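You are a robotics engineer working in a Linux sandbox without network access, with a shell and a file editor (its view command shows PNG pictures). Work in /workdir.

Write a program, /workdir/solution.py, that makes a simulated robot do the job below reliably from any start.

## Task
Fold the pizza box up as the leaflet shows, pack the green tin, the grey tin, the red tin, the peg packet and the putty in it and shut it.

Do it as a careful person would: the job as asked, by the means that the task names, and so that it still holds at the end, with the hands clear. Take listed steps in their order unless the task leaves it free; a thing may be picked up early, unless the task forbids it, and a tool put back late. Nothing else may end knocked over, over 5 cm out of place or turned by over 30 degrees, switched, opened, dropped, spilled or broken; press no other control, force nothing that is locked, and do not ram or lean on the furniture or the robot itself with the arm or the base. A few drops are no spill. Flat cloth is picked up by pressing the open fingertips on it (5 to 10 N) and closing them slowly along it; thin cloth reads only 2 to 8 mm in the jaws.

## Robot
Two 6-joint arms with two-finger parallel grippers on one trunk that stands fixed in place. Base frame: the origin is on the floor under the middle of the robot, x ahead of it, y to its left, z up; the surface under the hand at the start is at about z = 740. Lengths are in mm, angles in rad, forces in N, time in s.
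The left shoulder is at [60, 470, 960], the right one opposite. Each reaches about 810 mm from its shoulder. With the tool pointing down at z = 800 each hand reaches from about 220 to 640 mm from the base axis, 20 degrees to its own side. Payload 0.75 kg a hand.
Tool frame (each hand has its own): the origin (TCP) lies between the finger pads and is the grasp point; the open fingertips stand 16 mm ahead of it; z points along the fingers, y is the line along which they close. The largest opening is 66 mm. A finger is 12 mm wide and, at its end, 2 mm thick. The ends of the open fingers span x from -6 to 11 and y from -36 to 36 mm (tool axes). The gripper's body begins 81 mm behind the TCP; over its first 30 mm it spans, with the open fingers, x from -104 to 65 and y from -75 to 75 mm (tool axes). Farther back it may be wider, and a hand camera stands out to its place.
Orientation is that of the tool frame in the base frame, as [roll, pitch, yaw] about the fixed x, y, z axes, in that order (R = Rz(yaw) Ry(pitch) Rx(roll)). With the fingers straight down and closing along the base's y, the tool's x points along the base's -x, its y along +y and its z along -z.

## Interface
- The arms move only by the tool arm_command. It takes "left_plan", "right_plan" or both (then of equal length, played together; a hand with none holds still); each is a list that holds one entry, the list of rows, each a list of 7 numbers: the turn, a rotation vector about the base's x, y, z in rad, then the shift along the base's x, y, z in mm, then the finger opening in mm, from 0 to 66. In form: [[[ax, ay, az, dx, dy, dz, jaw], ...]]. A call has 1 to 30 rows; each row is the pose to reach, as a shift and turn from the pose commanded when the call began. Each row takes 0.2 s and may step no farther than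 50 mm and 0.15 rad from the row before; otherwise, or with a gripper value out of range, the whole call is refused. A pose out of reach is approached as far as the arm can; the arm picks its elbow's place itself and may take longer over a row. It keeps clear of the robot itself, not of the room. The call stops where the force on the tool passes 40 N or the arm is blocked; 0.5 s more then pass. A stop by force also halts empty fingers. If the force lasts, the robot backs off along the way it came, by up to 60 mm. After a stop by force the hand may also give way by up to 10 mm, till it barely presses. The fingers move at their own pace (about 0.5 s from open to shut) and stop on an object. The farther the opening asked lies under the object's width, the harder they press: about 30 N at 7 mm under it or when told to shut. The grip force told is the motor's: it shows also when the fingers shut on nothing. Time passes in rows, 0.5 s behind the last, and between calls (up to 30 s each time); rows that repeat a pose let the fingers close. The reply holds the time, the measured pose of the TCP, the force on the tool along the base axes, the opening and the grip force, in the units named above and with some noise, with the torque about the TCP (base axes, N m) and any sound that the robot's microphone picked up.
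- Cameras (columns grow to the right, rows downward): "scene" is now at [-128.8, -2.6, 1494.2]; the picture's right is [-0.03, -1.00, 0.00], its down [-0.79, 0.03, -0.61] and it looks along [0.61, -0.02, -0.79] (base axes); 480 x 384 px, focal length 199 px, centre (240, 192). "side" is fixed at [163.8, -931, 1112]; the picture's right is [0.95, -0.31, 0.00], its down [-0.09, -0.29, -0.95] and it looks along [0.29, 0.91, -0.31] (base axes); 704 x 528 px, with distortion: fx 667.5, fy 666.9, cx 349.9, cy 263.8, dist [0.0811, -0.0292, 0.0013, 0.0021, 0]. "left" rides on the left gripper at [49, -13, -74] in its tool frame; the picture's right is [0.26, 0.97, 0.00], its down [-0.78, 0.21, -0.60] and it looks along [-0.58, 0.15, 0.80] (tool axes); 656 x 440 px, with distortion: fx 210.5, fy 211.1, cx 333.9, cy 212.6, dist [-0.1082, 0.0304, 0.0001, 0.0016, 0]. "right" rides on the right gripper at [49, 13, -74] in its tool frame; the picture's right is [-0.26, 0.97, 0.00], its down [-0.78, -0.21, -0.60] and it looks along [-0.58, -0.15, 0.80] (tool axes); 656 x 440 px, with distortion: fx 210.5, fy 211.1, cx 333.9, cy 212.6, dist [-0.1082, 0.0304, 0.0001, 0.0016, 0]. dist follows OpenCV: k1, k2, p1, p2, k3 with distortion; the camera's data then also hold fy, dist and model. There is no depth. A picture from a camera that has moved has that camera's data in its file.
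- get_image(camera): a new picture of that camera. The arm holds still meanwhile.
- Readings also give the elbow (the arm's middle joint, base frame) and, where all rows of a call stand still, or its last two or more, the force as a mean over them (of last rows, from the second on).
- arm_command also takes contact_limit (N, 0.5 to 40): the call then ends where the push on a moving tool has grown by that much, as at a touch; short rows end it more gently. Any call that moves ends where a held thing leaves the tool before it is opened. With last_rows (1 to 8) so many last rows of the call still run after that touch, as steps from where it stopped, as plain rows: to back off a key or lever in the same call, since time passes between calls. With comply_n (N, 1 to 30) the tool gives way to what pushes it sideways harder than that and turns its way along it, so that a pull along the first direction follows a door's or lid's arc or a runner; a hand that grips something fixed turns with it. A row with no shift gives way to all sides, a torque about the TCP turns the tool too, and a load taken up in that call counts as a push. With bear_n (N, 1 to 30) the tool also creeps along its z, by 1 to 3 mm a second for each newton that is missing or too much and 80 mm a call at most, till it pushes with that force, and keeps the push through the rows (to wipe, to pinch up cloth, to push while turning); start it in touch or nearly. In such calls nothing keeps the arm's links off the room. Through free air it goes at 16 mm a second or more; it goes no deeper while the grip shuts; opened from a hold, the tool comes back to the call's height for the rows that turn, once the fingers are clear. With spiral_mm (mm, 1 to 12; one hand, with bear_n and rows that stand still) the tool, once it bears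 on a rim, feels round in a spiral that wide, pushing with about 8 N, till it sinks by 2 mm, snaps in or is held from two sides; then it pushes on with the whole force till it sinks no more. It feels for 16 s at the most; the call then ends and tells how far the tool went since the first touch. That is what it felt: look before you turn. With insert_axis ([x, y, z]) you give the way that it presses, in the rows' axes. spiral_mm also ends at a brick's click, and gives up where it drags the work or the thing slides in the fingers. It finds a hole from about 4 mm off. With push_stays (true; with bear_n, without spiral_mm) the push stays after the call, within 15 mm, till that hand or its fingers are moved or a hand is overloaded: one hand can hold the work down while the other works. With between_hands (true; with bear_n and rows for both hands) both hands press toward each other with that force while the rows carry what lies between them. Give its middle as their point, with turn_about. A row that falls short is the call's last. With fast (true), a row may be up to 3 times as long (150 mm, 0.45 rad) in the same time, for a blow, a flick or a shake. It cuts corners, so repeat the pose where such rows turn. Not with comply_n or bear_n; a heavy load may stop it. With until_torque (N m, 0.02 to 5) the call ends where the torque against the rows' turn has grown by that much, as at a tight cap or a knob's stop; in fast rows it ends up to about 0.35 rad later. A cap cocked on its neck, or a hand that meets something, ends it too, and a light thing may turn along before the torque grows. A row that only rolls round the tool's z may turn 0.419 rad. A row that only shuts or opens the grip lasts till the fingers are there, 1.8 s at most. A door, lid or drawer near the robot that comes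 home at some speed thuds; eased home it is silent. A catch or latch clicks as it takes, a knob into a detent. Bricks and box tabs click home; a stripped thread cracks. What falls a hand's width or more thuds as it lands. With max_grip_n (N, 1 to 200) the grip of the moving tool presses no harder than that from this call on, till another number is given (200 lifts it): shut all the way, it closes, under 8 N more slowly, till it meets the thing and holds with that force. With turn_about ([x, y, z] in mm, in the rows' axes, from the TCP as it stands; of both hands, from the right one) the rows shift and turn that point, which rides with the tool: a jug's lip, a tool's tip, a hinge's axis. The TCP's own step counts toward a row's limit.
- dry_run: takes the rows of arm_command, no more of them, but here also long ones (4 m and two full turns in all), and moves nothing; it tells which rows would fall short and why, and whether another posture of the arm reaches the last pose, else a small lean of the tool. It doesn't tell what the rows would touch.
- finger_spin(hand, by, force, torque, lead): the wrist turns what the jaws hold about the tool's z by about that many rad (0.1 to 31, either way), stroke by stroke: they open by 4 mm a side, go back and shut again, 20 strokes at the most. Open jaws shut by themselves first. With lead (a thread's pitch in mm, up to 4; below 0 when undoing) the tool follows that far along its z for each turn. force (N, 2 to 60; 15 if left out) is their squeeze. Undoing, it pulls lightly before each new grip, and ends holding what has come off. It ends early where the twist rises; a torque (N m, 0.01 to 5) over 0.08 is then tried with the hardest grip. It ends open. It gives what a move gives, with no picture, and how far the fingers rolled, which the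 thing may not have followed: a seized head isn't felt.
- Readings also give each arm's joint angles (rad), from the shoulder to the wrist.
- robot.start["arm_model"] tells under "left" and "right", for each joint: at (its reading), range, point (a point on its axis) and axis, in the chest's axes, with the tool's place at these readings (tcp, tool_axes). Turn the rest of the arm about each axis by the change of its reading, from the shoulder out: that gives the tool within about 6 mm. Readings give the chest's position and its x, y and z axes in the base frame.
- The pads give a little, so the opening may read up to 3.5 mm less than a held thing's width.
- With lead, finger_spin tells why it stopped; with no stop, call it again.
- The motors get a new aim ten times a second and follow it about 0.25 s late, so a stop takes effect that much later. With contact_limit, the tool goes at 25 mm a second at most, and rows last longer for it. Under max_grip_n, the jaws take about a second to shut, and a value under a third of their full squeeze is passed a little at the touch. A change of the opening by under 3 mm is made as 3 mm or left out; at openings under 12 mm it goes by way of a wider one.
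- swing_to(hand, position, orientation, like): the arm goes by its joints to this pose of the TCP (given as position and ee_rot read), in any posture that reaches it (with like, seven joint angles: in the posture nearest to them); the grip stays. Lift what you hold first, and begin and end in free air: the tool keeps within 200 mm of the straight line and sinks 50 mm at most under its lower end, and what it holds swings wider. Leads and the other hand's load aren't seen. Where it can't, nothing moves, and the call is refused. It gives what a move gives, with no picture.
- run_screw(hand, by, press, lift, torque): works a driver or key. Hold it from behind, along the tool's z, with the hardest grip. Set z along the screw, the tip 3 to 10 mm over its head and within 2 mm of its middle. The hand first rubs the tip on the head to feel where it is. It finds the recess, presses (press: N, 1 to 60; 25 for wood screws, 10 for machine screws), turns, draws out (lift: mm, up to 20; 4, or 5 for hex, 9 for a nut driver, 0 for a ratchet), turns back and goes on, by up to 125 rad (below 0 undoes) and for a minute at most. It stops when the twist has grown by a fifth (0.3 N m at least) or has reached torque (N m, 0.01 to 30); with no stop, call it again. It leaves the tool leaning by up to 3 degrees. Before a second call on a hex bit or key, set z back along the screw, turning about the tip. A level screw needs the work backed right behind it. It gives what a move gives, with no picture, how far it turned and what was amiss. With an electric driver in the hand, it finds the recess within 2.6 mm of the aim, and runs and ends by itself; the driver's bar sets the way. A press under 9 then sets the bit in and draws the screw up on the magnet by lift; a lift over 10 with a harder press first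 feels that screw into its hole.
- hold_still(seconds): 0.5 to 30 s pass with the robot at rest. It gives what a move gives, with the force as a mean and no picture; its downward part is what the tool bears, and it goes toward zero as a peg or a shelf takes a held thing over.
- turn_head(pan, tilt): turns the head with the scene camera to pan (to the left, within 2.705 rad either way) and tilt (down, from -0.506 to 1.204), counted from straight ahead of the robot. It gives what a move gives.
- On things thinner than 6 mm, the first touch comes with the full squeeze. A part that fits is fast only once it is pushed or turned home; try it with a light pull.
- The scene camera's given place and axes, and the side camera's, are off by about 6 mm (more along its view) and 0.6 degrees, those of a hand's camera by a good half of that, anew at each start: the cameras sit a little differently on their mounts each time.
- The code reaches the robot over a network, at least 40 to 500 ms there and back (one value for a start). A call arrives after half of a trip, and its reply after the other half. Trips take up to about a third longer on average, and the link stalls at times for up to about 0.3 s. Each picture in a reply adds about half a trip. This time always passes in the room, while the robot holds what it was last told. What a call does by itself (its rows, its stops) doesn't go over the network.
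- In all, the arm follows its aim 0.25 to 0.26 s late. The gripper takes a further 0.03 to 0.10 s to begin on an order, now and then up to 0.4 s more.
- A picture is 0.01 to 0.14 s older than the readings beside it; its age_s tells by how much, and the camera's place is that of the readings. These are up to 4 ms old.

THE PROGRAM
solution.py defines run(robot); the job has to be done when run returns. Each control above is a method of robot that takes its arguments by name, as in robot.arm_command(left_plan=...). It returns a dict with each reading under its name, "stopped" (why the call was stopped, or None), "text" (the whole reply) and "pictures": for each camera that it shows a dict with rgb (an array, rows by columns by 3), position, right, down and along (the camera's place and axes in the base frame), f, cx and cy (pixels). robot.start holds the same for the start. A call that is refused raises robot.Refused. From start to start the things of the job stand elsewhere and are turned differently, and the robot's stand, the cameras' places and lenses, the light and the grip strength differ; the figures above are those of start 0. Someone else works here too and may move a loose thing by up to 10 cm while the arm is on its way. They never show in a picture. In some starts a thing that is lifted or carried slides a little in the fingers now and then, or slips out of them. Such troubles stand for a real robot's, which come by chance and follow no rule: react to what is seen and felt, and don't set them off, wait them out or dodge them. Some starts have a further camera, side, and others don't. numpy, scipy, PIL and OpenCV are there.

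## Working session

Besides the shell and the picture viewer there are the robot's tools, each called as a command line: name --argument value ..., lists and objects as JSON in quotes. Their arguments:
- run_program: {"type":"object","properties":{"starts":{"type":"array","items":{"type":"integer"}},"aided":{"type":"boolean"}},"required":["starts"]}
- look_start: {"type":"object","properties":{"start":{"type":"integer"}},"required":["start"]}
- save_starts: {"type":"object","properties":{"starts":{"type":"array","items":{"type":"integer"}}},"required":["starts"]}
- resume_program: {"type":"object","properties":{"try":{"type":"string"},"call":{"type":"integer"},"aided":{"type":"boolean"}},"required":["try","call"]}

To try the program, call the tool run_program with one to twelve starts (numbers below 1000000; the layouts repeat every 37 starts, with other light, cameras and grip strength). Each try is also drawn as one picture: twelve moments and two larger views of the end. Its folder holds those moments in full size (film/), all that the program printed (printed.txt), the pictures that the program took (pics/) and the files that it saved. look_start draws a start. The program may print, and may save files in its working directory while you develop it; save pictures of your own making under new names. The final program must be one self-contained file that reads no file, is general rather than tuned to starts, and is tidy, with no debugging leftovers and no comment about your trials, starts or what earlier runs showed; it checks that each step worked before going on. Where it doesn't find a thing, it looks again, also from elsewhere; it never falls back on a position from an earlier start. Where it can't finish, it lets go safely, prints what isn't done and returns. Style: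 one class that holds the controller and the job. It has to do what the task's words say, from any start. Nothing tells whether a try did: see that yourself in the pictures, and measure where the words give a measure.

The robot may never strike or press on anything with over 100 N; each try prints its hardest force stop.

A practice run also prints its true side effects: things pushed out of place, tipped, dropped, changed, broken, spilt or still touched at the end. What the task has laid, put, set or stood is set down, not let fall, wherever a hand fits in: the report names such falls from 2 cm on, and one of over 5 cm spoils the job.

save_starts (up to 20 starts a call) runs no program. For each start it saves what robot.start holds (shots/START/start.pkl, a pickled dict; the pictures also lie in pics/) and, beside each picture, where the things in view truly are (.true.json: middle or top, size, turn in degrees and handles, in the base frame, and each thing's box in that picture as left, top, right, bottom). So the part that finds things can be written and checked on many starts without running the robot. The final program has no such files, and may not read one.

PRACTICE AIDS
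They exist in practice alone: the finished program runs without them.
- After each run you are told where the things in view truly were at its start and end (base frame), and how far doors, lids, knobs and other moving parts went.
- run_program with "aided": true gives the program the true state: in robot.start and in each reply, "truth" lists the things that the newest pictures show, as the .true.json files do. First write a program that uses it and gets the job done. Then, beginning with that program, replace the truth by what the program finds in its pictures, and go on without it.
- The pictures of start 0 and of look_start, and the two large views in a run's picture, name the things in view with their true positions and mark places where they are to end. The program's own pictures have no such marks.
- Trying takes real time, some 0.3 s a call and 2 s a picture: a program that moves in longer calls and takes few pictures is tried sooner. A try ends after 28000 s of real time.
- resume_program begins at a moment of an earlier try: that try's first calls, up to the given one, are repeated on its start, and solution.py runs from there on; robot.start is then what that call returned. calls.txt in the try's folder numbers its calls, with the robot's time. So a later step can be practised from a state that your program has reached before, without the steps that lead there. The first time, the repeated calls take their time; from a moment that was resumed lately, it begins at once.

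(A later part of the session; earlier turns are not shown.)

```bash
cd /workdir && cat src/40_job.py
```

```text
    # ------------------------------------------------------------ folding
    def here(self, hand):
        """The hand's last waypoint in the box frame."""
        return carried(inverse(self.box()), self.last_stop(hand))

    def raised(self, hand, height):
        """The hand's last waypoint without its push and at least this high."""
        now = self.here(hand)
        return stop([*now.pose[:2, 3], max(height, now.pose[2, 3])], now.pose[:3, :3], now.jaw)

    def travel(self, goals, height=90.0):
        """Go up, across and down to a waypoint for each hand."""
        paths = {}
        for hand, goal in goals.items():
            above = stop([*goal.pose[:2, 3], max(height, goal.pose[2, 3])], goal.pose[:3, :3], goal.jaw)
            paths[hand] = [self.raised(hand, height), above, goal]
        self.move(paths)

    def hold_down(self, hand, spot, rotation, brace=(0, 0), force=27.0):
        """From just above it, press the box on the table with the shut fingers."""
        self.move({hand: [stop([*spot, CARD - 0.8], rotation, finger=UP),
                          stop([*spot, CARD - 0.8], rotation, 0, [*brace, -force], UP)]}, 25)

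    def let_up(self, hand):
        now = self.here(hand)
        self.move({hand: [self.raised(hand, 0), self.raised(hand, now.pose[2, 3] + 8)]}, 40)

    def on_flap(self, crease, out, radius, angle, rotation, jaw=0.0, inward=0.0, onward=0.0, sink=0.0):
        """The outer fingertip on an arc about a crease, pushing toward the crease and along the arc."""
        radial, along = cos(angle) * out + sin(angle) * UP, cos(angle) * UP - sin(angle) * out
        return stop(crease + radius * radial - sink * UP, rotation, jaw,
                    onward * along - inward * radial, out)

    def fold_side(self, s):
        out = np.array([s, 0.0, 0.0])
        crease = np.array([s * SIDE_U, -20.0, 0.0])
        holder, lifter = tool(-90, -10 * s, 28), turn_deg(UP, -8 * s) @ tool(90, 6 * s, -32)
        spot = (-25 * s, 28)

        def arc(radius, angle, inward=0.0, onward=0.0, sink=1.0, jaw=OPEN):
            return self.on_flap(crease, out, radius, angle, lifter, jaw, inward, onward, sink)

        def meet_edge():
            path = [arc(62, 0, 0, -2), arc(53, 0, 3, -2.5), arc(53, 0, 7, -2.5)]
            self.move({"right": path}, 20)
            off = self.lag("right") @ out
            self.dbg("met %.1f" % off, "right")
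            return off
        self.locate()
        self.travel({"left": stop([*spot, 10], holder, finger=UP), "right": arc(62, 0, sink=-8)})
        self.hold_down("left", spot, holder, (4 * s, 0), 28)
        for _ in range(3):
            meet_edge()
            self.move({"right": [arc(52, a, n, f) for a, n, f in (
                (0, 14, -1), (10, 14, 4), (20, 14, 7), (29, 12, 5), (38, 8, 3))]}, 45)
            self.dbg("lifted", "right")
            held = self.lag("right") @ out > -9
            self.move({"right": [arc(56, 36), arc(64, 30), arc(62, 0, sink=-4)]}, 60)
            if held:
                break
        meet_edge()
        self.move({"right": [arc(53, a, n, 3, sink=9) for a, n in ((20, 7), (32, 6), (45, 5), (60, 3), (75, 1))]}, 40)
        self.dbg("75", "right")
        self.move({"right": [arc(43, a, 0, f, jaw=36) for a, f in ((90, 3), (110, 3), (130, 3), (139, 7))]}, 40)
        self.robot.hold_still(seconds=15)
        self.dbg("135", "left", "right")
        self.move({"right": [arc(43, a, jaw=36) for a in (135, 110, 85, 72)] + [arc(85, 80, jaw=36)]}, 50)
        self.angles["far side" if s > 0 else "near side"] = 84
        self.let_up("left")
        self.travel({"left": stop((0, 85, 100), holder), "right": stop((0, -85, 100), lifter, OPEN)})
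        self.dbg("done", "right")

    def fold_ears(self, hand):
        e = HANDS[hand]
        other = "left" if e < 0 else "right"
        holder = tool(0, 0, -20)
        spot = (0, -75)
        self.locate()
        for s in (1, -1):
            def at(angle, jaw, height=36):
                spin = turn_deg(UP, s * e * angle)
                return stop((s * (SIDE_U + 3), e * EAR_V, height) + spin @ (0, e * 36, 0),
                            spin @ tool(-90 * s * e), jaw)
            if s > 0 > e:
                self.travel({hand: at(-15, 50), other: stop((0, EAR_V, 14), tool(), 36)})
                self.grip(other, 0)
                self.move({other: [stop((0, EAR_V, 14), tool(), 0, (0, 0, -15))]})
            elif s > 0:
                self.travel({hand: at(-15, 50), other: stop([*spot, 10], holder, finger=UP)})
                self.hold_down(other, spot, holder, force=20)
            else:
                self.travel({hand: at(-15, 50)})
            self.grip(hand, 0)
            self.move({hand: [at(angle, 0) for angle in range(0, 151, 15)]}, 80)
            self.robot.hold_still(seconds=8)
            self.move({hand: [at(angle, 0) for angle in (130, 110, 90)] + [at(88, 24), at(88, 24, 80)]}, 80)
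            self.dbg("ear free", hand)
            self.angles[f"{'far' if s > 0 else 'near'} {'front' if e > 0 else 'back'} ear"] = 83
        if e < 0:
            self.move({other: [self.raised(other, 0)]})
            self.grip(other, 36)
        self.let_up(other)

    def fold_front(self):
        out = np.array([0.0, 1.0, 0.0])
        foot, top = np.array([5.0, WALL_V, 0]), np.array([5.0, EAR_V, WALL_H + CARD / 2])
        holder, spot = tool(0, -5, -38), (-25, -40)

        def arc(radius, angle, inward=0.0, onward=0.0, sink=0.0, lean=35):
            return self.on_flap(foot, out, radius, angle, tool(0, 0, lean), 40, inward, onward, sink)

        def over(angle, lean, jaw, onward, radius=45):
            return self.on_flap(top, out, radius, 90 + angle, tool(0, 0, lean), jaw, 0, onward)
        self.locate()
        self.travel({"right": stop([*spot, 10], holder, finger=UP), "left": arc(120, 0, sink=-9, lean=8)})
        self.hold_down("right", spot, holder, (0, 2), 26)
        meet = [arc(119, 0, 0, -1, 0.5, 8), arc(110, 0, 3, -1.5, 0.5, 8), arc(110, 0, 6, -1.5, 0.5, 8)]
        self.move({"left": meet}, 20)
        self.dbg("met", "left")
        self.move({"left": [arc(109, 7, 8, 1.2, 0, 8), arc(108, 16, 8, 2, 0, 8), arc(116, 15, lean=8), arc(122, 10, lean=8), arc(119, 0, sink=-4, lean=8)]}, 50)
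        self.move({"left": meet}, 20)
        self.dbg("under", "left")
        self.move({"left": [arc(109, 3, 5, 0.5, 0, 25), arc(108, 9, 5, 1, 0, 35)] + [arc(r, a, n, f, 1, lean) for r, a, n, f, lean in (
            (107, 20, 5, 2.5, 35), (106, 33, 4, 3.5, 33), (106, 45, 3, 2.5, 30), (106, 60, 2, 2, 28), (104, 75, 1, 2, 26), (103, 88, 0, 2, 26))]}, 50)
        self.dbg("90", "left")
        self.move({"left": [arc(r, a, lean=35) for r, a in ((107, 70), (110, 50), (112, 32), (125, 28))]}, 70)
        self.dbg("rest", "left")

        def held(wall, inner, jaw=0.0, reach=35):
            along = [cos(angle) * out + sin(angle) * UP for angle in (wall, inner)]
            return stop(foot + CARD / 2 * UP + WALL_H * along[0] + reach * along[1], tool(0, 0, 90 - inner), jaw)
        self.move({"left": [held(35, 44, 50, 72), held(35, 44, 50)]}, 60)
        self.grip("left", 0)
        self.dbg("pinched", "left")
        self.move({"left": [held(45, inner) for inner in (65, 85, 102)]}, 60)
        self.dbg("creased", "left")
        self.move({"left": [held(wall, 102) for wall in (60, 75, 89)]}, 50)
        self.dbg("up", "left")
        for a, f in ((15, 1), (35, 3), (60, 5), (85, 5)):
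            self.move({"left": [over(a, a / 5, 30, f, 33)]}, 40)
            self.dbg("over %d" % a, "left")
        self.dbg("", pics=["side"])

        def pliers(v, w, jaw, lean, down):
            return stop((5, v, w), tool(0, 0, lean), jaw, (0, -1.5 * (jaw > 50), -down), -out)
        self.move({"left": [over(85, 17, 0, 5, 33), pliers(58, 57, 0, -7, 5), pliers(58, 57, 64, -7, 5)]}, 30)
        self.dbg("open", "left")
        self.move({"left": [pliers(v, w, jaw, -6, 5) for v, w, jaw in ((59, 45, 60), (64, 34, 52), (68, 27, 42))]
                   + [stop((5, 86, 14), tool(0, 0, -4), 39, (0, 0, -4))]}, 30)
        self.dbg("pliers", "left")
        self.sounds = []
        self.grip("left", 0)
        for lean in (-7, -12, -16):
            self.dbg("squeezed", "left")
            if self.sounds.count("click") < 2:
                self.move({"left": [stop((5, 92, 13), tool(0, 0, lean), 0, (0, 0, -4))]}, 30)
        self.grip("left", 30)
        self.move({"left": [stop((5, EAR_V, w), tool(), 34) for w in (15, 80)]}, 60)
        self.let_up("right")
        self.dbg("free", "left", pics=["side"])
        self.angles.update(front=90, top=90, inner=90)

    def on_panel(self, name, point, rotation, jaw=0.0, push=(0, 0, 0), **angles):
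        """A waypoint given on the flat blank, carried along with a panel as it is folded."""
        return carried(panel_frames({**self.angles, **angles})[name], stop(point, rotation, jaw, push))

    def raise_back(self):
        def on_wall(tilt, jaw=0.0):
            tip = about(turn_deg((-1, 0, 0), tilt), np.array([0, WALL_V, 0]))
            return carried(tip, stop((0, EAR_V, 14), tool(), jaw))

        def on_end(back, lean, jaw=0.0, depth=28):
            held = self.on_panel("flap", (0, depth - FLAP_END_V, CARD / 2), DOWN, back=back, lid=0, flap=0)
            return stop(held.pose[:3, 3], tool(0, 0, -lean), jaw)
        self.locate()
        self.travel({"left": on_wall(0, 36), "right": on_end(12, 60, OPEN, -45)})
        self.grip("left", 0)
        for tilt in (6, 10, 14):
            self.move({"left": [on_wall(tilt)]}, 30)
            self.dbg("tilted", "left")
        self.move({"right": [on_end(14, 60, OPEN)]}, 80)
        self.dbg("round", "right", pics=["side", "right", "scene"])
        self.grip("right", 14)
        self.move({"left": [on_wall(0)]}, 30)
        self.grip("left", 36)
        self.dbg("down", "left", "right")
        holder, spot = tool(-90, 0, 25), (0, -35)
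        self.travel({"left": stop([*spot, 10], holder, finger=UP)})
        self.hold_down("left", spot, holder)
        self.move({"right": [on_end(26, 62, 14)]}, 60)
        self.grip("right", 0)
        self.dbg("pinched", "right")
        for back in (40, 55, 70, 88):
            self.move({"right": [on_end(back - 7, 97 - back), on_end(back, 90 - back)]}, 80)
            self.dbg("up", "right")
        self.robot.hold_still(seconds=8)
        self.move({"right": [on_end(back, 90 - back) for back in range(82, 51, -6)]}, 80)
        self.grip("right", 50)
        self.move({"right": [on_end(52, 38, 50, -20)]}, 80)
        self.dbg("free", "right", pics=["side", "scene"])
        self.angles["back"] = 50

    def fold_wing(self, s):
        name = "far wing" if s > 0 else "near wing"
        rotation = turn_deg(UP, 4 + 18 * s) @ tool(90 + 90 * s, 0, -90)

        def pinch(angle, jaw=0.0, v=-298):
            return self.on_panel(name, (s * (WING_U + 40), v, CARD / 2), rotation, jaw,
                                 (0, -2 * (jaw == 0), 0), **{name: angle})
        self.move({"right": [pinch(0, OPEN, -400), pinch(0, OPEN)]})
        self.grip("right", 0)
        self.move({"right": [pinch(angle) for angle in range(0, 157, 12)]}, 70)
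        self.dbg("turned", "right")
        self.robot.hold_still(seconds=12)
        self.move({"right": [pinch(angle) for angle in (135, 120, 105, 90)]}, 70)
        self.grip("right", 24)
        self.move({"right": [pinch(90, 24, -400)]})
        self.dbg("free", "right", pics=["right"])

    def fold_flap(self):
        def pinch(flap, jaw=0.0, depth=27):
            return self.on_panel("flap", (0, depth - FLAP_END_V, CARD / 2), tool(0, 0, -90), jaw, flap=flap)
        self.move({"right": [pinch(0, OPEN, -30), pinch(0, OPEN)]})
        self.grip("right", 0)
        self.move({"right": [pinch(flap) for flap in range(0, 121, 12)]}, 70)
        self.dbg("turned", "right")
        self.robot.hold_still(seconds=8)
        self.move({"right": [pinch(flap) for flap in (105, 90, 72)]}, 70)
        self.grip("right", 40)
        self.move({"right": [pinch(72, 40, -40)]})
        self.dbg("free", "right", pics=["right"])
        self.angles["flap"] = 70

    def shut(self):
        def behind(back, lid, reach, lean, jaw=0.0, force=0.0, gap=0.0):
            touch = self.on_panel("lid", (0, -TOP_V - reach, -gap), DOWN, 0, (0, 0, force), back=back, lid=lid)
            return stop(touch.pose[:3, 3], tool(0, 0, -lean), jaw, touch.push, (0, 1, 0))

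        def tuck(lid, flap, force=0.0):
            touch = self.on_panel("flap", (0, -FLAP_V - 26, 0), DOWN, 0, (0, 0, force), back=90, lid=lid, flap=flap)
            return stop(touch.pose[:3, 3], tool(0, 0, 50), 0, touch.push)

        def hook(v, w, force=0.0, jaw=20):
            return stop((0, v, w), tool(0, 0, 45), jaw, (0, 0, -force), (0, -1, 0))
        back, lid = self.angles["back"], self.angles["lid"]
        self.travel({"left": hook(81, 62, jaw=36), "right": behind(back, lid, 215, 60, gap=20)}, 180)
        self.move({"left": [hook(82, 50, 0, 36), hook(84.5, 49, 2), hook(84.5, 49, 7)]}, 30)
        self.move({"right": [behind(back, lid, 165, 60, gap=20)]}, 80)
        self.move({"right": [behind(*args) for args in (
            (40, 0, 165, 62), (55, 0, 160, 62), (70, 0, 130, 58), (86, 0, 58, 50, OPEN, 1), (90, 15, 58, 45, OPEN, 5), (90, 30, 58, 38, OPEN, 5),
            (90, 45, 58, 34, OPEN, 5), (90, 56, 58, 33, OPEN, 4))]}, 50)
        self.dbg("up", "left", "right")
        self.move({"left": [hook(84.5, 50, 0, 24), hook(90, 62, 0, 24), hook(128, 70, 0, 0), hook(122, 135, 0, 0)]}, 60)
        self.dbg("left away", "right")
        self.move({"right": [behind(90, 67, 58, 33, OPEN, 2)]}, 30)
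        self.dbg("down", "right", pics=["scene"])
        for args in ((67, 60), (67, 75, 1), (67, 95, 2), (67, 118, 4)):
            self.move({"left": [tuck(*args)]}, 40)
            self.dbg("tuck", "left", "right")
        for lid, flap in ((74, 114), (81, 108)):
            self.move({"left": [tuck(lid, flap, 4)], "right": [behind(90, lid, 58, 31, OPEN, 8)]}, 30)
            self.dbg("in", "left", "right")
        self.move({"left": [stop((0, 130, 80), tool(0, 0, 50))]}, 40)
        self.dbg("left away", "right")
        self.move({"right": [behind(90, 91, 58, 30, OPEN, 12)]}, 30)
        self.dbg("home", "right")
        self.robot.hold_still(seconds=10)
        self.dbg("home", "right")
        self.let_up("right")
        self.move({"right": [self.raised("right", 130)]})
        self.dbg("free", "right")
        self.robot.hold_still(seconds=20)
        self.dbg("later", "right", pics=["side", "scene", "left"])
```

```bash
cd /workdir && ls dev tmp shots runs; cat dev/stub.py; cat dev/dev.py 2>/dev/null; cat o; cat solution.py
```

```text
dev:
__pycache__
at.py
devkit.py
dry.py
flat.py
lib0.py
resume.txt
sheet.py
stub.py

runs:
002_start0
003_start0
003_start2
004_start0
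004_start1
004_start3
004_start4
005_start2
006_start2
007_start2
008_start2
009_start2
010_start2
011_start2
012_start2
013_start2
014_start2
015_start2
016_start2
017_start2
018_start2
019_start2
020_start2
021_start2
022_start2
023_start2
024_start2
025_start2
026_start2
027_start2
028_start2
029_start2
030_start2
031_start2
032_start2
033_start2
034_start2
035_start2
036_start2
037_start2
038_start2
039_start2
040_start2
041_start2
042_start2
043_start2
044_start2
045_start2
046_start2
047_start2
048_start2
049_start2
050_start2

shots:
0
1
10
11
12
13
14
15
16
17
18
19
2
3
4
5
6
7
8
9

tmp:
a.png
b.png
c.png
cal.pkl
cal.py
cal2.py
cal3.py
ck.pkl
fing.py
kp.py
kp2.py
kp3.py
lay2.py
leaf.py
mosaic.png
plan.py
plan2.py
rect.py
sag.py
sag2.py
sag3.py
sag_004_start1_left.pkl
sag_004_start1_right.pkl
sag_004_start3_left.pkl
sag_004_start3_right.pkl
sag_004_start4_left.pkl
sag_004_start4_right.pkl
src_ctx4_a
st.py
tips.py
tips2.py
import sys
open('/workdir/solution.py','w').write("import sys; sys.path.insert(0,'/workdir/dev')\nfrom devkit import *\ndef exp(j):\n"+''.join('    '+l for l in sys.stdin)+"def run(robot): harness(robot,exp)\n")
#!/bin/bash
n=${1:-$(ls /workdir/runs | tail -1 | cut -d_ -f1)}
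for d in /workdir/runs/${n}*; do echo "== $d"; cat $d/out.txt; done
import sys; sys.path.insert(0,'/workdir/dev')
from devkit import *
def exp(j):
    j.shut()
def run(robot): harness(robot,exp)
```

```bash
cd /workdir && cat dev/devkit.py; cat dev/dry.py; cat dev/sheet.py; cat dev/at.py; cat tmp/lay2.py; nproc; free -g
```

```text
"""dev harness: builds the program from src/, adds logging + checkpoints."""
import glob, pickle, os, time, json, sys, traceback
SRC=''.join(open(f).read() for f in sorted(glob.glob('/workdir/src/*.py')))
_p=f'/tmp/built_{os.getpid()}.py'; open(_p,'w').write(SRC)
exec(compile(SRC,_p,'exec'))
np.set_printoptions(suppress=True,linewidth=200,precision=1)
TN={'front wall':'front','wall top':'top','inner wall':'inner','back wall':'back','lid':'lid','lid flap':'flap'}
for a,b in(('left','far'),('right','near')):
    TN.update({a+' side':b+' side',a+' front ear':b+' front ear',a+' back ear':b+' back ear',a+' lid wing':b+' wing'})
SH={n:''.join(w[0] for w in n.split()).upper() if ' ' in n else n for n in PANELS}
def tangles(truth): return {TN[t['name'][10:]]:t['now'] for t in truth or [] if t['name'][10:] in TN and 'now' in t}
def tstr(truth):
    b=[t for t in truth or [] if t['name']=='pizza box']
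    s='box %.0f %.0f %.0f y%.0f t%s '%(*b[0]['centre'],(b[0]['yaw'])%360-180,b[0]['tilt']) if b else ''
    return s+' '.join('%s=%.*f'%(SH[n],abs(a)<10,a) for n,a in sorted(tangles(truth).items()) if abs(a)>=.3)
class Spy:
    def __init__(s,robot,n=0): s._r=robot; s.Refused=robot.Refused; s.start=robot.start; s.n=n; s.log=[]; s.truth=robot.start.get('truth'); s.job=None
    def __getattr__(s,name):
        def f(**kw):
            s.n+=1; r=getattr(s._r,name)(**kw); s.truth=r.get('truth')
            s.log.append((s.n,name,kw,{k:v for k,v in r.items() if k!='pictures'},s.job.state() if s.job else None))
            if r.get('stopped'): print('  !! call',s.n,'stopped:',r['stopped'])
            for k in r:
                if not k.startswith(('left','right','chest','head','stop')) and k not in('stopped','text','time','truth','pictures','taken'): print('  ** call',s.n,k,r[k])
            return r
        return f
class Dev(PizzaBoxJob):
    def __init__(s,robot):
        s.t0=time.time()
        if robot.start['time']>0.01:
            path=open('/workdir/dev/resume.txt').read().strip(); d=pickle.load(open(path,'rb'))
            s.robot=Spy(robot,d.pop('_n')); s.__dict__.update(d); s.reply=robot.start if 'left_position' in robot.start else d['reply']; s.resumed=True
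        else: super().__init__(Spy(robot)); s.resumed=False
        s.robot.job=s
        for a in s.arms.values(): a.__dict__.setdefault('push',np.zeros(3))
    def state(s): return pickle.dumps(dict({k:v for k,v in s.__dict__.items() if k not in('robot','t0','reply')},_n=s.robot.n,reply={k:v for k,v in s.reply.items() if k!='pictures'}))
    def check(s,name):
        s.reply=s.robot.hold_still(seconds=.5); open(f'ck_{name}.pkl','wb').write(s.state()); print('CHECKPOINT',name,'call',s.robot.n,'t',s.reply['time'],'real',round(time.time()-s.t0))
    def err(s,h): return s.box()[:3,:3].T@(s.tip(h)[:3,3]-s.aim(h)[:3,3])
    def say(s,tag,*hands,pics=()):
        for c in pics: s.look(c)
        print(f'[{s.robot.n}] {tag}',*[f"{h[0].upper()} {apply(inverse(s.box()),s.tip(h)[:3,3])} e{s.err(h)} g{s.reply[h+'_finger_gap']:.0f} f{np.round(s.reply[h+'_wrist_force']).astype(int)}" for h in hands],'|',*s.changed())
    dbg=say
    def changed(s):
        old=s.__dict__.setdefault('_old',{}); T=s.robot.truth; new={SH[n]:'%.*f'%(int(.5<abs(a)<5),a+.001) for n,a in tangles(T).items()}; new.update(box=tstr([t for t in T or [] if t['name']=='pizza box'])[4:-1])
        out=[f'{k}={v}' for k,v in sorted(new.items()) if v and old.get(k,'0').lstrip('-')!=v.lstrip('-')]; old.update(new); return out
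    def true_place(s):
        b=[t for t in s.robot.truth or [] if t['name']=='pizza box']
        return np.array([b[0]['centre'][0]+5,b[0]['centre'][1]-.7,s.true_yaw(b[0])]) if b else s.place
    def true_yaw(s,b):
        P={t['name'][10:]:np.array(t['pivot'][:2]) for t in s.robot.truth if 'pivot' in t}
        if 'front wall' in P and 'back wall' in P: d=P['front wall']-P['back wall']; return (np.arctan2(-d[0],d[1])+np.radians(b['yaw']%360-180))/2
        return np.radians(b['yaw']%360-180)
    def locate(s):
        if hasattr(s,'dry'): return
        s.place=s.true_place(); s.angles.update(tangles(s.robot.truth))
    def bm(s,speed=150,**paths): return s.move({h:p if isinstance(p,list) else [p] for h,p in paths.items()},speed)
def harness(robot,fn):
    j=Dev(robot); so=sys.stdout; sys.stdout=open('out.txt','w',buffering=1)
    open('built.py','w').write(SRC)
    try: fn(j)
    except Exception: traceback.print_exc(file=sys.stdout)
    finally: pickle.dump(j.robot.log,open('log.pkl','wb')); print('real',round(time.time()-j.t0)); sys.stdout=so
def loadpic(path):
    p=json.load(open(path[:-4]+'.json')); p['rgb']=cv2.imread(path)[:,:,::-1].copy(); return p

"""dry.py : run solution.exp on a fake robot from the resume checkpoint (reach check only)"""
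import sys; sys.path.insert(0,'/workdir'); sys.path.insert(0,'/workdir/dev')
import solution; from devkit import *
import io,contextlib
class Fake:
    Refused=Exception
    def __init__(s):
        d=pickle.load(open(open('/workdir/dev/resume.txt').read().strip(),'rb')); s.start=dict(d['reply']); s.rows=0
    def rep(s):
        r=dict(s.start)
        for h in HANDS:
            T=s.j.chain(h,s.j.arms[h].joints)[0]@pose(None,-TIP); r[h+'_position']=T[:3,3]; r[h+'_ee_rot']=Rotation.from_matrix(T[:3,:3]).as_euler('xyz'); r[h+'_finger_gap']=s.j.arms[h].jaw
        return r
    def arm_command(s,**k):
        s.rows+=2.5+max(len(v[0]) for n,v in k.items() if n.endswith('plan'))
        for n,v in k.items():
            if n.endswith('plan'):
                p=np.vstack([np.zeros(7),v[0]]); R=Rotation.from_rotvec(p[:,:3]); a=(R[1:]*R[:-1].inv()).magnitude().max(); d=np.linalg.norm(np.diff(p[:,3:6],axis=0),axis=1).max()
                if a>.15 or d>50: print('ROW TOO LONG',s.j.robot.n,n,a,d,file=sys.stderr)
        return s.rep()
    def hold_still(s,**k): return s.rep()
    def swing_to(s,**k): return s.rep()
Dev.state=lambda s:b""; Dev.check=lambda s,n:None
f=Fake(); j=Dev(f); f.j=j; j.look=lambda c:None
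worst={}; REC=[]
from scipy.spatial import cKDTree
def cloud(g):
    P=[]
    def bx(x0,x1,y0,y1,d0,d1,tag,st=8):
        G=np.stack(np.meshgrid(*[np.linspace(a,b,max(2,int(abs(b-a)/st)+1)) for a,b in((x0,x1),(y0,y1),(-d0,-d1))],indexing='ij'),-1); m=np.ones(G.shape[:3],bool); m[1:-1,1:-1,1:-1]=0; P.append(np.c_[G[m],np.full(m.sum(),tag)])
    for s in(1,-1):
        for d in(0,8,16,26,36,50,64,78,90): e=min(d,64); bx(-5.3-e*.33,5.3+e*.33,s*(g/2+e*.1),s*(g/2+2+e*.38),d,d,0 if d<60 else 1,12)
    bx(-30,30,-75,75,91,116,2); bx(35,62,-28,28,91,111,3); bx(-113,-30,-25,25,111,151,4); bx(-33,33,-33,33,116,245,5,14)
    return np.vstack(P)
NM=['finger','fingertop','rail','cam','mount','body','forearm']; _c={}
def body(h,T=None,g=None):
    g=round(j.arms[h].jaw if g is None else g); C=_c.setdefault(g,None)
    if C is None: C=_c[g]=cloud(g)
    T=j.aim(h) if T is None else T; pl=j.chain(h,j.joints_for(h,T))[1]
    F=np.array([pl[2]+(pl[3]-pl[2])*t+o for t in np.linspace(0,1,12) for o in np.r_[np.eye(3),-np.eye(3)]*35])
    return np.vstack([apply(T,C[:,:3]),F]),np.r_[C[:,3],np.full(len(F),6)].astype(int)
def note(k,v,lim,txt):
    k=(j.robot.n+1,)+k
    if v<lim and v<worst.get(k,(1e9,))[0]: worst[k]=(v,txt)
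play=j.play
def checked(rows,**o):
    n=max(map(len,rows.values()))
    for i in sorted({*range(0,n,2),n-1}):
        B={h:body(h,rows[h][i].pose,rows[h][i].jaw) if h in rows else body(h) for h in HANDS}
        REC.append((j.robot.n+1,B,dict(j.angles)))
        for h in rows:
            T=rows[h][i].pose; P,t=B[h]; at=apply(inverse(j.box()),T[:3,3]).round()
            note((h,'slack'),sl(h,T),0,f'{j.joints_for(h,T).round(2)} {at}')
            z=np.where(t>0,P[:,2]-740,99); note((h,'table'),z.min(),12,f'{NM[t[z.argmin()]]} {at}')
            d=np.hypot(np.maximum(P[:,0]-STAND_X,0),np.maximum(np.abs(P[:,2]-STAND_Z+8)-8,0)); note((h,'stand'),d.min(),10,f'{NM[t[d.argmin()]]} {at}')
            Q=apply(inverse(j.box()),P[t>0])
            for name,F in panel_frames(j.angles).items():
                L=apply(inverse(F),Q); d=np.where(within(PANELS[name].outline,L),np.abs(L[:,2]-1.4),99); note((h,name),d.min(),6,f'{NM[t[t>0][d.argmin()]]} {at}')
        d,k=cKDTree(B['left'][0]).query(B['right'][0],distance_upper_bound=40); m=d.argmin()
        if d[m]<40: note(('both','hands'),d[m],10,f"L {NM[B['left'][1][k[m]]]} R {NM[B['right'][1][m]]}")
    return play(rows,**o)
sl=j.slack; j.slack=lambda h,T:max(sl(h,T),-.19); j.play=checked; j.dry=True
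np.set_printoptions(precision=2)
with contextlib.redirect_stdout(io.StringIO()): solution.exp(j)
for k,v in worst.items(): print(*k,'%.2f'%v[0],v[1])
print('dry ok, calls',j.robot.n,'robot time',round(f.rows*.2))

if len(sys.argv)>1:  # holder search: hand first last umin,umax vmin,vmax
    h=sys.argv[1]; o='left' if h=='right' else 'right'; a,b=int(sys.argv[2]),int(sys.argv[3]); U,V=[[float(x) for x in q.split(',')] for q in sys.argv[4:6]]
    R=[r for r in REC if a<=r[0]<=b]; tree=cKDTree(np.vstack([r[1][o][0] for r in R])); PF=panel_frames(R[-1][2]); out=[]
    ML=float(sys.argv[6]) if len(sys.argv)>6 else 40
    def score(x):
        T=j.box()@stop((x[0],x[1],3),tool(*x[2:]),finger=UP).pose; P,t=body(h,T,0); Q=apply(inverse(j.box()),P); Q=Q[Q[:,2]>12]
        dp=min(np.where(within(PANELS[n].outline,L),np.abs(L[:,2]-1.4),99).min() for n,F in PF.items() if n!='floor' for L in [apply(inverse(F),Q)])
        return min(tree.query(P,distance_upper_bound=60)[0].min(),60),dp,sl(h,T)
    rng=np.random.default_rng(0)
    for k in range(900):
        x=np.round([rng.uniform(*U),rng.uniform(*V),rng.choice(np.arange(-180,181,30)),rng.uniform(-25,25),HANDS[h]*rng.uniform(0,ML)]); c=score(x); out.append((min(c[0],c[1]*3.5,c[2]*200)-.15*np.hypot(*x[3:]),x,np.round(c,1)))
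    for r in sorted(out,key=lambda r:-r[0])[:6]: print(*r[1:])
"""sheet.py run cam [first last] [cols] : contact sheet of a run's pictures, cropped round the box"""
import sys,glob,cv2,numpy as np,os
sys.path.insert(0,'/workdir/dev')
from lib0 import project,campose,loadpic
import pickle
run=sys.argv[1]; run=sorted(glob.glob('/workdir/runs/*'))[-1] if run=='-' else sorted(glob.glob(f'/workdir/runs/{run}*'))[0]
cams=sys.argv[2].split(','); sel=sys.argv[3] if len(sys.argv)>3 else '1-9999'; cols=int(sys.argv[4]) if len(sys.argv)>4 else 4
vr=[float(x) for x in sys.argv[5].split(',')] if len(sys.argv)>5 else [-160,215,170]
def want(n): return any(int(r.split('-')[0])<=n<=int(r.split('-')[-1]) for r in sel.split(','))
L=pickle.load(open(run+'/log.pkl','rb')); pics=[e for e in L if e[1]=='get_image']
fs=[f for f in sorted(glob.glob(run+'/pics/*.png'),key=lambda f:int(os.path.basename(f).split('_')[0]))][-len(pics):]
ims=[];W=int(os.environ.get('W',1500))//cols
for f,e in zip(fs,pics):
    c=e[2]['camera']
    if c not in cams or not want(e[0]): continue
    p=loadpic(f); im=p['rgb']
    if c in('side','scene'):
        x,y,a=pickle.loads(e[4])['place']; P=np.array([[x+u*np.cos(a)-v*np.sin(a),y+u*np.sin(a)+v*np.cos(a),740+w] for u in(-150,150) for v in vr[:2] for w in(0,vr[2])])
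        uv=project(p,campose(p),P); lo=uv.min(0); hi=uv.max(0); c0=(lo+hi)/2; w=max(hi[0]-lo[0],(hi[1]-lo[1])*4/3)
        k=W/w; im=cv2.warpAffine(im,np.array([[k,0,W/2-k*c0[0]],[0,k,W*3/8-k*c0[1]]]),(W,W*3//4),flags=cv2.INTER_CUBIC)
    else: im=cv2.resize(im[:,35:621],(W,W*3//4),interpolation=cv2.INTER_AREA)
    im=np.ascontiguousarray((255*(im/255.)**.75).astype(np.uint8)); cv2.putText(im,f'{e[0]} {c}',(4,16),0,.55,(255,0,0),2); ims.append(im)
while len(ims)%cols: ims.append(ims[0]*0)
cv2.imwrite('/workdir/tmp/a.png',np.vstack([np.hstack(ims[i:i+cols]) for i in range(0,len(ims),cols)])[:,:,::-1])
"""at.py run call : make the state after that call (from the log) the resume checkpoint"""
import sys,glob,pickle
run=sorted(glob.glob(f'/workdir/runs/{sys.argv[1]}*'))[0]; L=pickle.load(open(run+'/log.pkl','rb'))
e=[e for e in L if e[0]==int(sys.argv[2])][0]; d=pickle.loads(e[4]); assert 'left_position' in e[3],e[1]
d['reply']=e[3]; pickle.dump(d,open('/workdir/tmp/ck.pkl','wb')); open('/workdir/dev/resume.txt','w').write('/workdir/tmp/ck.pkl'); print('resume',run.split('/')[-1],e[0])
import json,glob,numpy as np,cv2,sys
sys.path.insert(0,'dev')
from devkit import *
ims=[]
C={'green tin':(0,160,0),'grey tin':(120,120,120),'red tin':(0,0,220),'peg packet':(0,200,230),'putty':(220,80,0)}
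far=[]
for s in range(20):
    T={}; O=[]
    for f in glob.glob(f'shots/{s}/pics/*.true.json'):
        for t in json.load(open(f)):
            T[t['name']]=t
            if not t['name'].startswith('pizza') and t['name'] not in C and 'centre' in t: O.append(t)
    im=np.full((210,330,3),255,np.uint8); k=1/3
    px=lambda p:np.int32(np.stack([(420-np.asarray(p)[...,1])*k,(760-np.asarray(p)[...,0])*k],-1))
    b=T['pizza box']; B=on_table([*b['centre'][:2],np.radians(b['yaw']-180)])
    for P in PANELS.values():
        cv2.fillPoly(im,[px(apply(B,np.c_[P.outline,0*P.outline[:,0]]))],(150,200,230))
    for P in PANELS.values(): cv2.polylines(im,[px(P.outline+(395,-12))],1,(170,170,170))
    for t in O: cv2.circle(im,tuple(map(int,px(t['centre']))),2,(0,0,0),-1)
    for n,c in C.items():
        t=T.get(n)
        if not t: continue
        far.append((round(min(np.hypot(t['centre'][0]-60,t['centre'][1]-y) for y in(470,-470))),s,n,t['centre'][:2]))
        if 'tin' in n: cv2.circle(im,tuple(map(int,px(t['centre']))),5,c,-1)
        else: cv2.fillPoly(im,[px(cv2.boxPoints((t['centre'][:2],t['size'][:2],t['yaw'])))],c)
    cv2.putText(im,str(s),(300,20),0,.6,(0,0,0)); im[-1]=0; im[:,-1]=0; ims.append(im)
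    P=np.array([T[n]['centre'][:2] for n in C if n in T]); D=np.linalg.norm(P[:,None]-P,axis=2)+np.eye(len(P))*999; print(s,D.min().round(),len(P),{tuple(T[n]['size']) for n in C if n in T}-{(33,33,24),(53,36,18),(58,34,20)},end='; ')
cv2.imwrite('tmp/a.png',np.vstack([np.hstack(ims[i:i+4]) for i in range(0,20,4)]))
print(sorted(far)[::-1][:12])
2
               total        used        free      shared  buff/cache   available
Mem:               3           0           3           0           0           3
Swap:              0           0           0
```

View /workdir/start0/pics/000_scene.png

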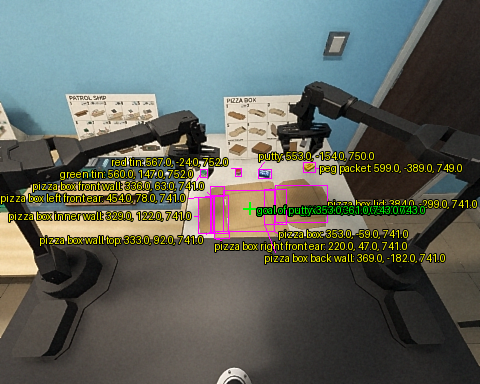

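View /workdir/start0/pics/000_side.png

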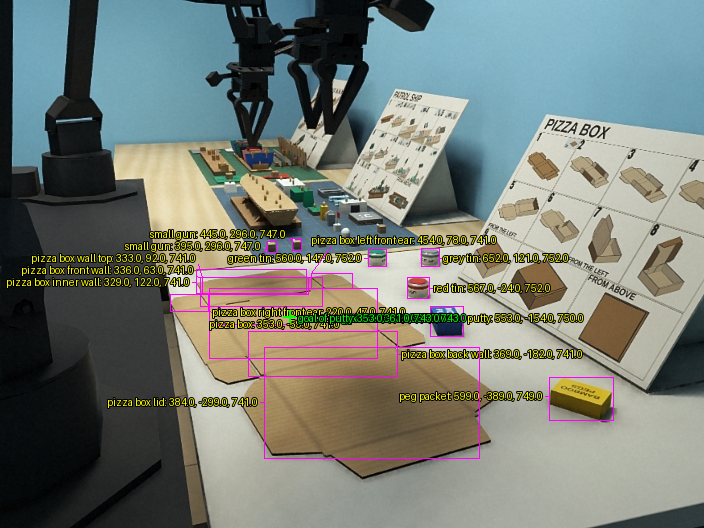

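```bash
cd /workdir && sed -i "s/for t in json.load(open(f)):/for t in json.load(open(f))['things']:/" tmp/lay2.py && python3 tmp/lay2.py; python3 -c "
import json
d=json.load(open('shots/2/pics/000_scene.true.json'))
print(d.keys())
for t in d['things']: print(t)
"; ls shots/*/pics | grep -c side.png
```

```text
0 96.0 5 set(); 1 74.0 5 set(); 2 62.0 5 set(); 3 74.0 5 set(); 4 97.0 5 set(); 5 82.0 5 set(); 6 74.0 5 set(); 7 76.0 5 set(); 8 74.0 5 set(); 9 105.0 5 set(); 10 101.0 5 set(); 11 70.0 5 set(); 12 96.0 5 set(); 13 79.0 5 set(); 14 71.0 5 set(); 15 60.0 5 set(); 16 70.0 5 set(); 17 105.0 5 set(); 18 75.0 5 set(); 19 56.0 5 set(); [(699, 2, 'red tin', [635.0, 72.0]), (695, 1, 'green tin', [674.0, 145.0]), (688, 12, 'green tin', [675.0, 161.0]), (687, 0, 'grey tin', [652.0, 121.0]), (678, 2, 'green tin', [562.0, 15.0]), (677, 10, 'grey tin', [592.0, 51.0]), (676, 16, 'putty', [554.0, 9.0]), (675, 0, 'red tin', [567.0, -24.0]), (674, 17, 'peg packet', [591.0, -55.0]), (674, 11, 'grey tin', [699.0, 255.0]), (674, 1, 'red tin', [562.0, -20.0]), (670, 14, 'grey tin', [693.0, 249.0])]
dict_keys(['time_s', 'things'])
{'name': 'pizza box', 'centre': [361.0, -26.0, 741.0], 'size': [183.0, 193.0, 3.0], 'yaw': -178.0, 'tilt': 0, 'foot_top_z': [740.0, 743.0], 'box': [231, 200, 282, 240]}
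{'name': 'green tin', 'centre': [562.0, 15.0, 752.0], 'size': [33.0, 33.0, 24.0], 'yaw': 104.0, 'tilt': 0, 'foot_top_z': [740.0, 764.0], 'box': [244, 176, 251, 184]}
{'name': 'pizza box inside', 'top': [361.0, -28.0, 743.0], 'size': [156.0, 156.0], 'yaw': -178.0}
{'name': 'grey tin', 'centre': [579.0, 99.0, 752.0], 'size': [33.0, 33.0, 24.0], 'yaw': 154.0, 'tilt': 0, 'foot_top_z': [740.0, 764.0], 'box': [226, 173, 233, 181]}
{'name': 'red tin', 'centre': [635.0, 72.0, 752.0], 'size': [33.0, 33.0, 24.0], 'yaw': 96.0, 'tilt': 0, 'foot_top_z': [740.0, 764.0], 'box': [232, 165, 239, 173]}
{'name': 'peg packet', 'centre': [601.0, -87.0, 749.0], 'size': [53.0, 36.0, 18.0], 'yaw': 168.0, 'tilt': 0, 'foot_top_z': [740.0, 758.0], 'box': [264, 170, 274, 181]}
{'name': 'putty', 'centre': [592.0, -183.0, 750.0], 'size': [58.0, 34.0, 20.0], 'yaw': 64.0, 'tilt': 0, 'foot_top_z': [740.0, 760.0], 'box': [283, 172, 298, 183]}
{'name': 'pizza box inner wall', 'centre': [354.0, 156.0, 741.0], 'handles': [[353.0, 175.0, 741.0]], 'moves': 'turns', 'axis': [1.0, 0.04, 0.0], 'pivot': [355.0, 130.0, 741.0], 'now': -0.0, 'shut_open': [90.0, 0.0], 'box': [202, 201, 219, 238]}
{'name': 'pizza box wall top', 'centre': [355.0, 127.0, 741.0], 'moves': 'turns', 'axis': [1.0, 0.04, 0.0], 'pivot': [355.0, 124.0, 741.0], 'now': -0.0, 'shut_open': [90.0, 0.0], 'box': [215, 201, 220, 238]}
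{'name': 'pizza box front wall', 'centre': [356.0, 97.0, 741.0], 'moves': 'turns', 'axis': [1.0, 0.04, 0.0], 'pivot': [357.0, 71.0, 741.0], 'now': -0.0, 'shut_open': [90.0, 0.0], 'box': [216, 200, 233, 240]}
{'name': 'pizza box right front ear', 'centre': [238.0, 92.0, 741.0], 'handles': [[242.0, 114.0, 741.0]], 'moves': 'turns', 'axis': [1.0, 0.04, 0.0], 'pivot': [239.0, 62.0, 741.0], 'now': -0.0, 'shut_open': [90.0, 0.0], 'box': [215, 240, 232, 251]}
{'name': 'pizza box back wall', 'centre': [366.0, -149.0, 741.0], 'moves': 'turns', 'axis': [-1.0, -0.04, 0.0], 'pivot': [365.0, -122.0, 741.0], 'now': -0.0, 'shut_open': [90.0, 0.0], 'box': [278, 201, 296, 240]}
{'name': 'pizza box right back ear', 'centre': [248.0, -153.0, 741.0], 'handles': [[254.0, -176.0, 741.0]], 'moves': 'turns', 'axis': [-1.0, -0.04, 0.0], 'pivot': [247.0, -124.0, 741.0], 'now': 0.0, 'shut_open': [90.0, 0.0], 'box': [281, 240, 299, 253]}
{'name': 'pizza box left front ear', 'centre': [474.0, 101.0, 741.0], 'handles': [[463.0, 124.0, 741.0]], 'moves': 'turns', 'axis': [1.0, 0.04, 0.0], 'pivot': [476.0, 72.0, 741.0], 'now': -0.0, 'shut_open': [90.0, 0.0], 'box': [220, 191, 234, 200]}
{'name': 'pizza box right side', 'centre': [243.0, -31.0, 741.0], 'moves': 'turns', 'axis': [-0.04, 1.0, 0.0], 'pivot': [270.0, -30.0, 741.0], 'now': 0.0, 'shut_open': [90.0, 0.0], 'box': [231, 239, 283, 253]}
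{'name': 'pizza box lid', 'centre': [371.0, -267.0, 741.0], 'moves': 'turns', 'axis': [-1.0, -0.04, 0.0], 'pivot': [368.0, -175.0, 741.0], 'now': 0.0, 'shut_open': [90.0, 0.0], 'box': [290, 202, 345, 240]}
20
```

View /workdir/tmp/a.png

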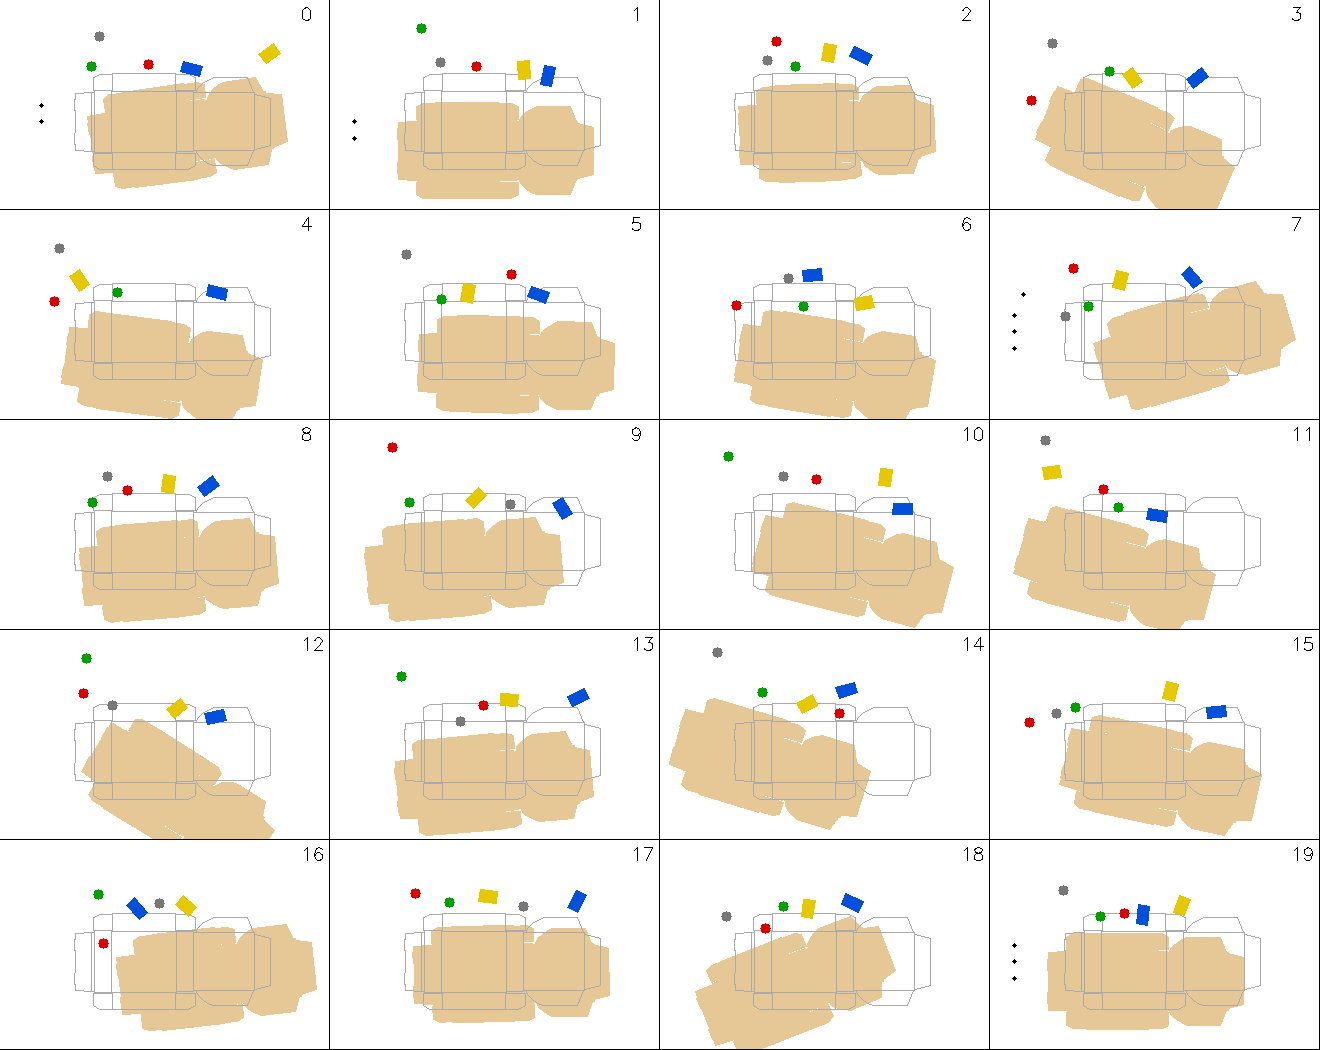

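```bash
cd /workdir && cat > tmp/crops.py <<'E'
import json,glob,numpy as np,cv2,sys
sys.path.insert(0,'dev')
from devkit import *
N=['green tin','grey tin','red tin','peg packet','putty']
rows=[]
for s in range(20):
    st=pickle.load(open(f'shots/{s}/start.pkl','rb')); best={}
    for c in('left','right'):
        f=glob.glob(f'shots/{s}/pics/*{c}*.true.json')[0]
        for t in json.load(open(f))['things']:
            if t['name'] in N:
                l,u,r,b=t['box']; a=(r-l)*(b-u)
                if a>best.get(t['name'],(0,))[0]: best[t['name']]=(a,c,((l+r)/2,(u+b)/2))
    row=[]
    for n in N:
        if n in best:
            _,c,ce=best[n]; row.append(cv2.resize(cv2.getRectSubPix(np.ascontiguousarray(st['pictures'][c]['rgb']),(50,50),ce),(100,100),interpolation=cv2.INTER_CUBIC))
        else: row.append(np.zeros((100,100,3),np.uint8))
    rows.append(np.hstack(row))
rows.append(rows[0]*0)
cv2.imwrite('tmp/a.png',np.vstack([np.hstack(rows[i:i+3]) for i in range(0,21,3)])[:,:,::-1])
print([s for s in range(20) if glob.glob(f'shots/{s}/pics/*side.png')])
E
python3 tmp/crops.py; ls runs/005_start2/pics runs/004_start1/pics | grep png | tr '\n' ' '
```

```text
000_left.png 000_right.png 000_scene.png 000_side.png 000_left.png 000_right.png 000_scene.png 000_side.png 004_left.png 005_right.png 008_left.png 009_right.png 012_left.png 013_right.png 015_left.png 016_right.png 019_left.png 020_right.png 023_left.png 024_right.png Traceback (most recent call last):
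  File "/workdir/tmp/crops.py", line 12, in <module>
    l,u,r,b=t['box']; a=(r-l)*(b-u)
            ~^^^^^^^
KeyError: 'box'
```

View /workdir/tmp/a.png

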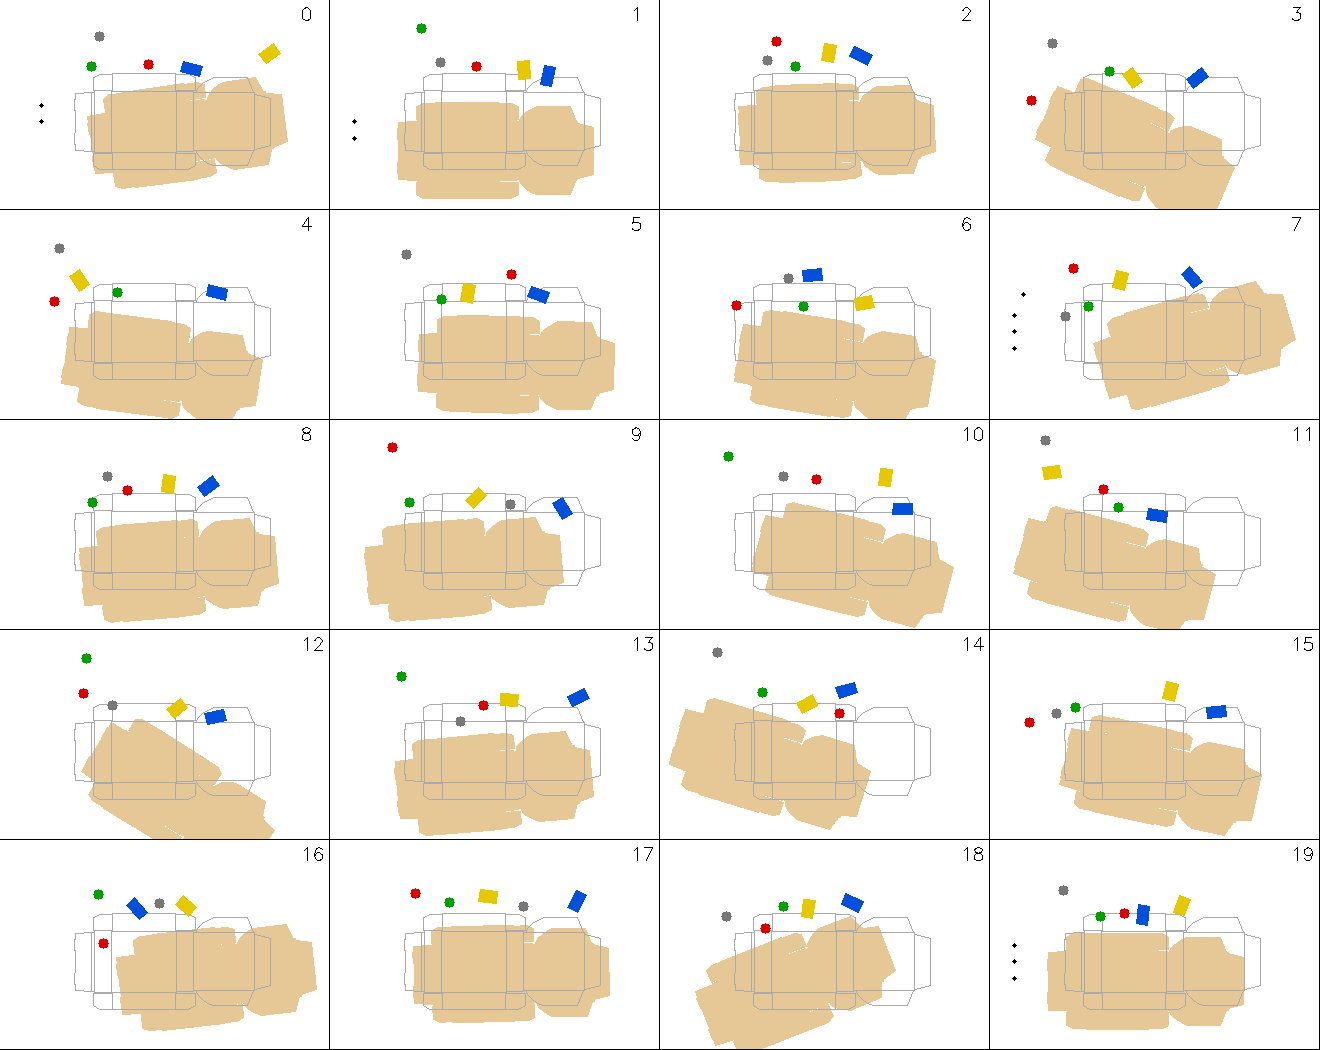

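```bash
cd /workdir && sed -i "s/if t\['name'\] in N:/if t['name'] in N and 'box' in t:/" tmp/crops.py && python3 tmp/crops.py
```

```text
[0, 1, 2, 3, 4, 5, 6, 7, 8, 9, 10, 11, 12, 13, 14, 15, 16, 17, 18, 19]
```

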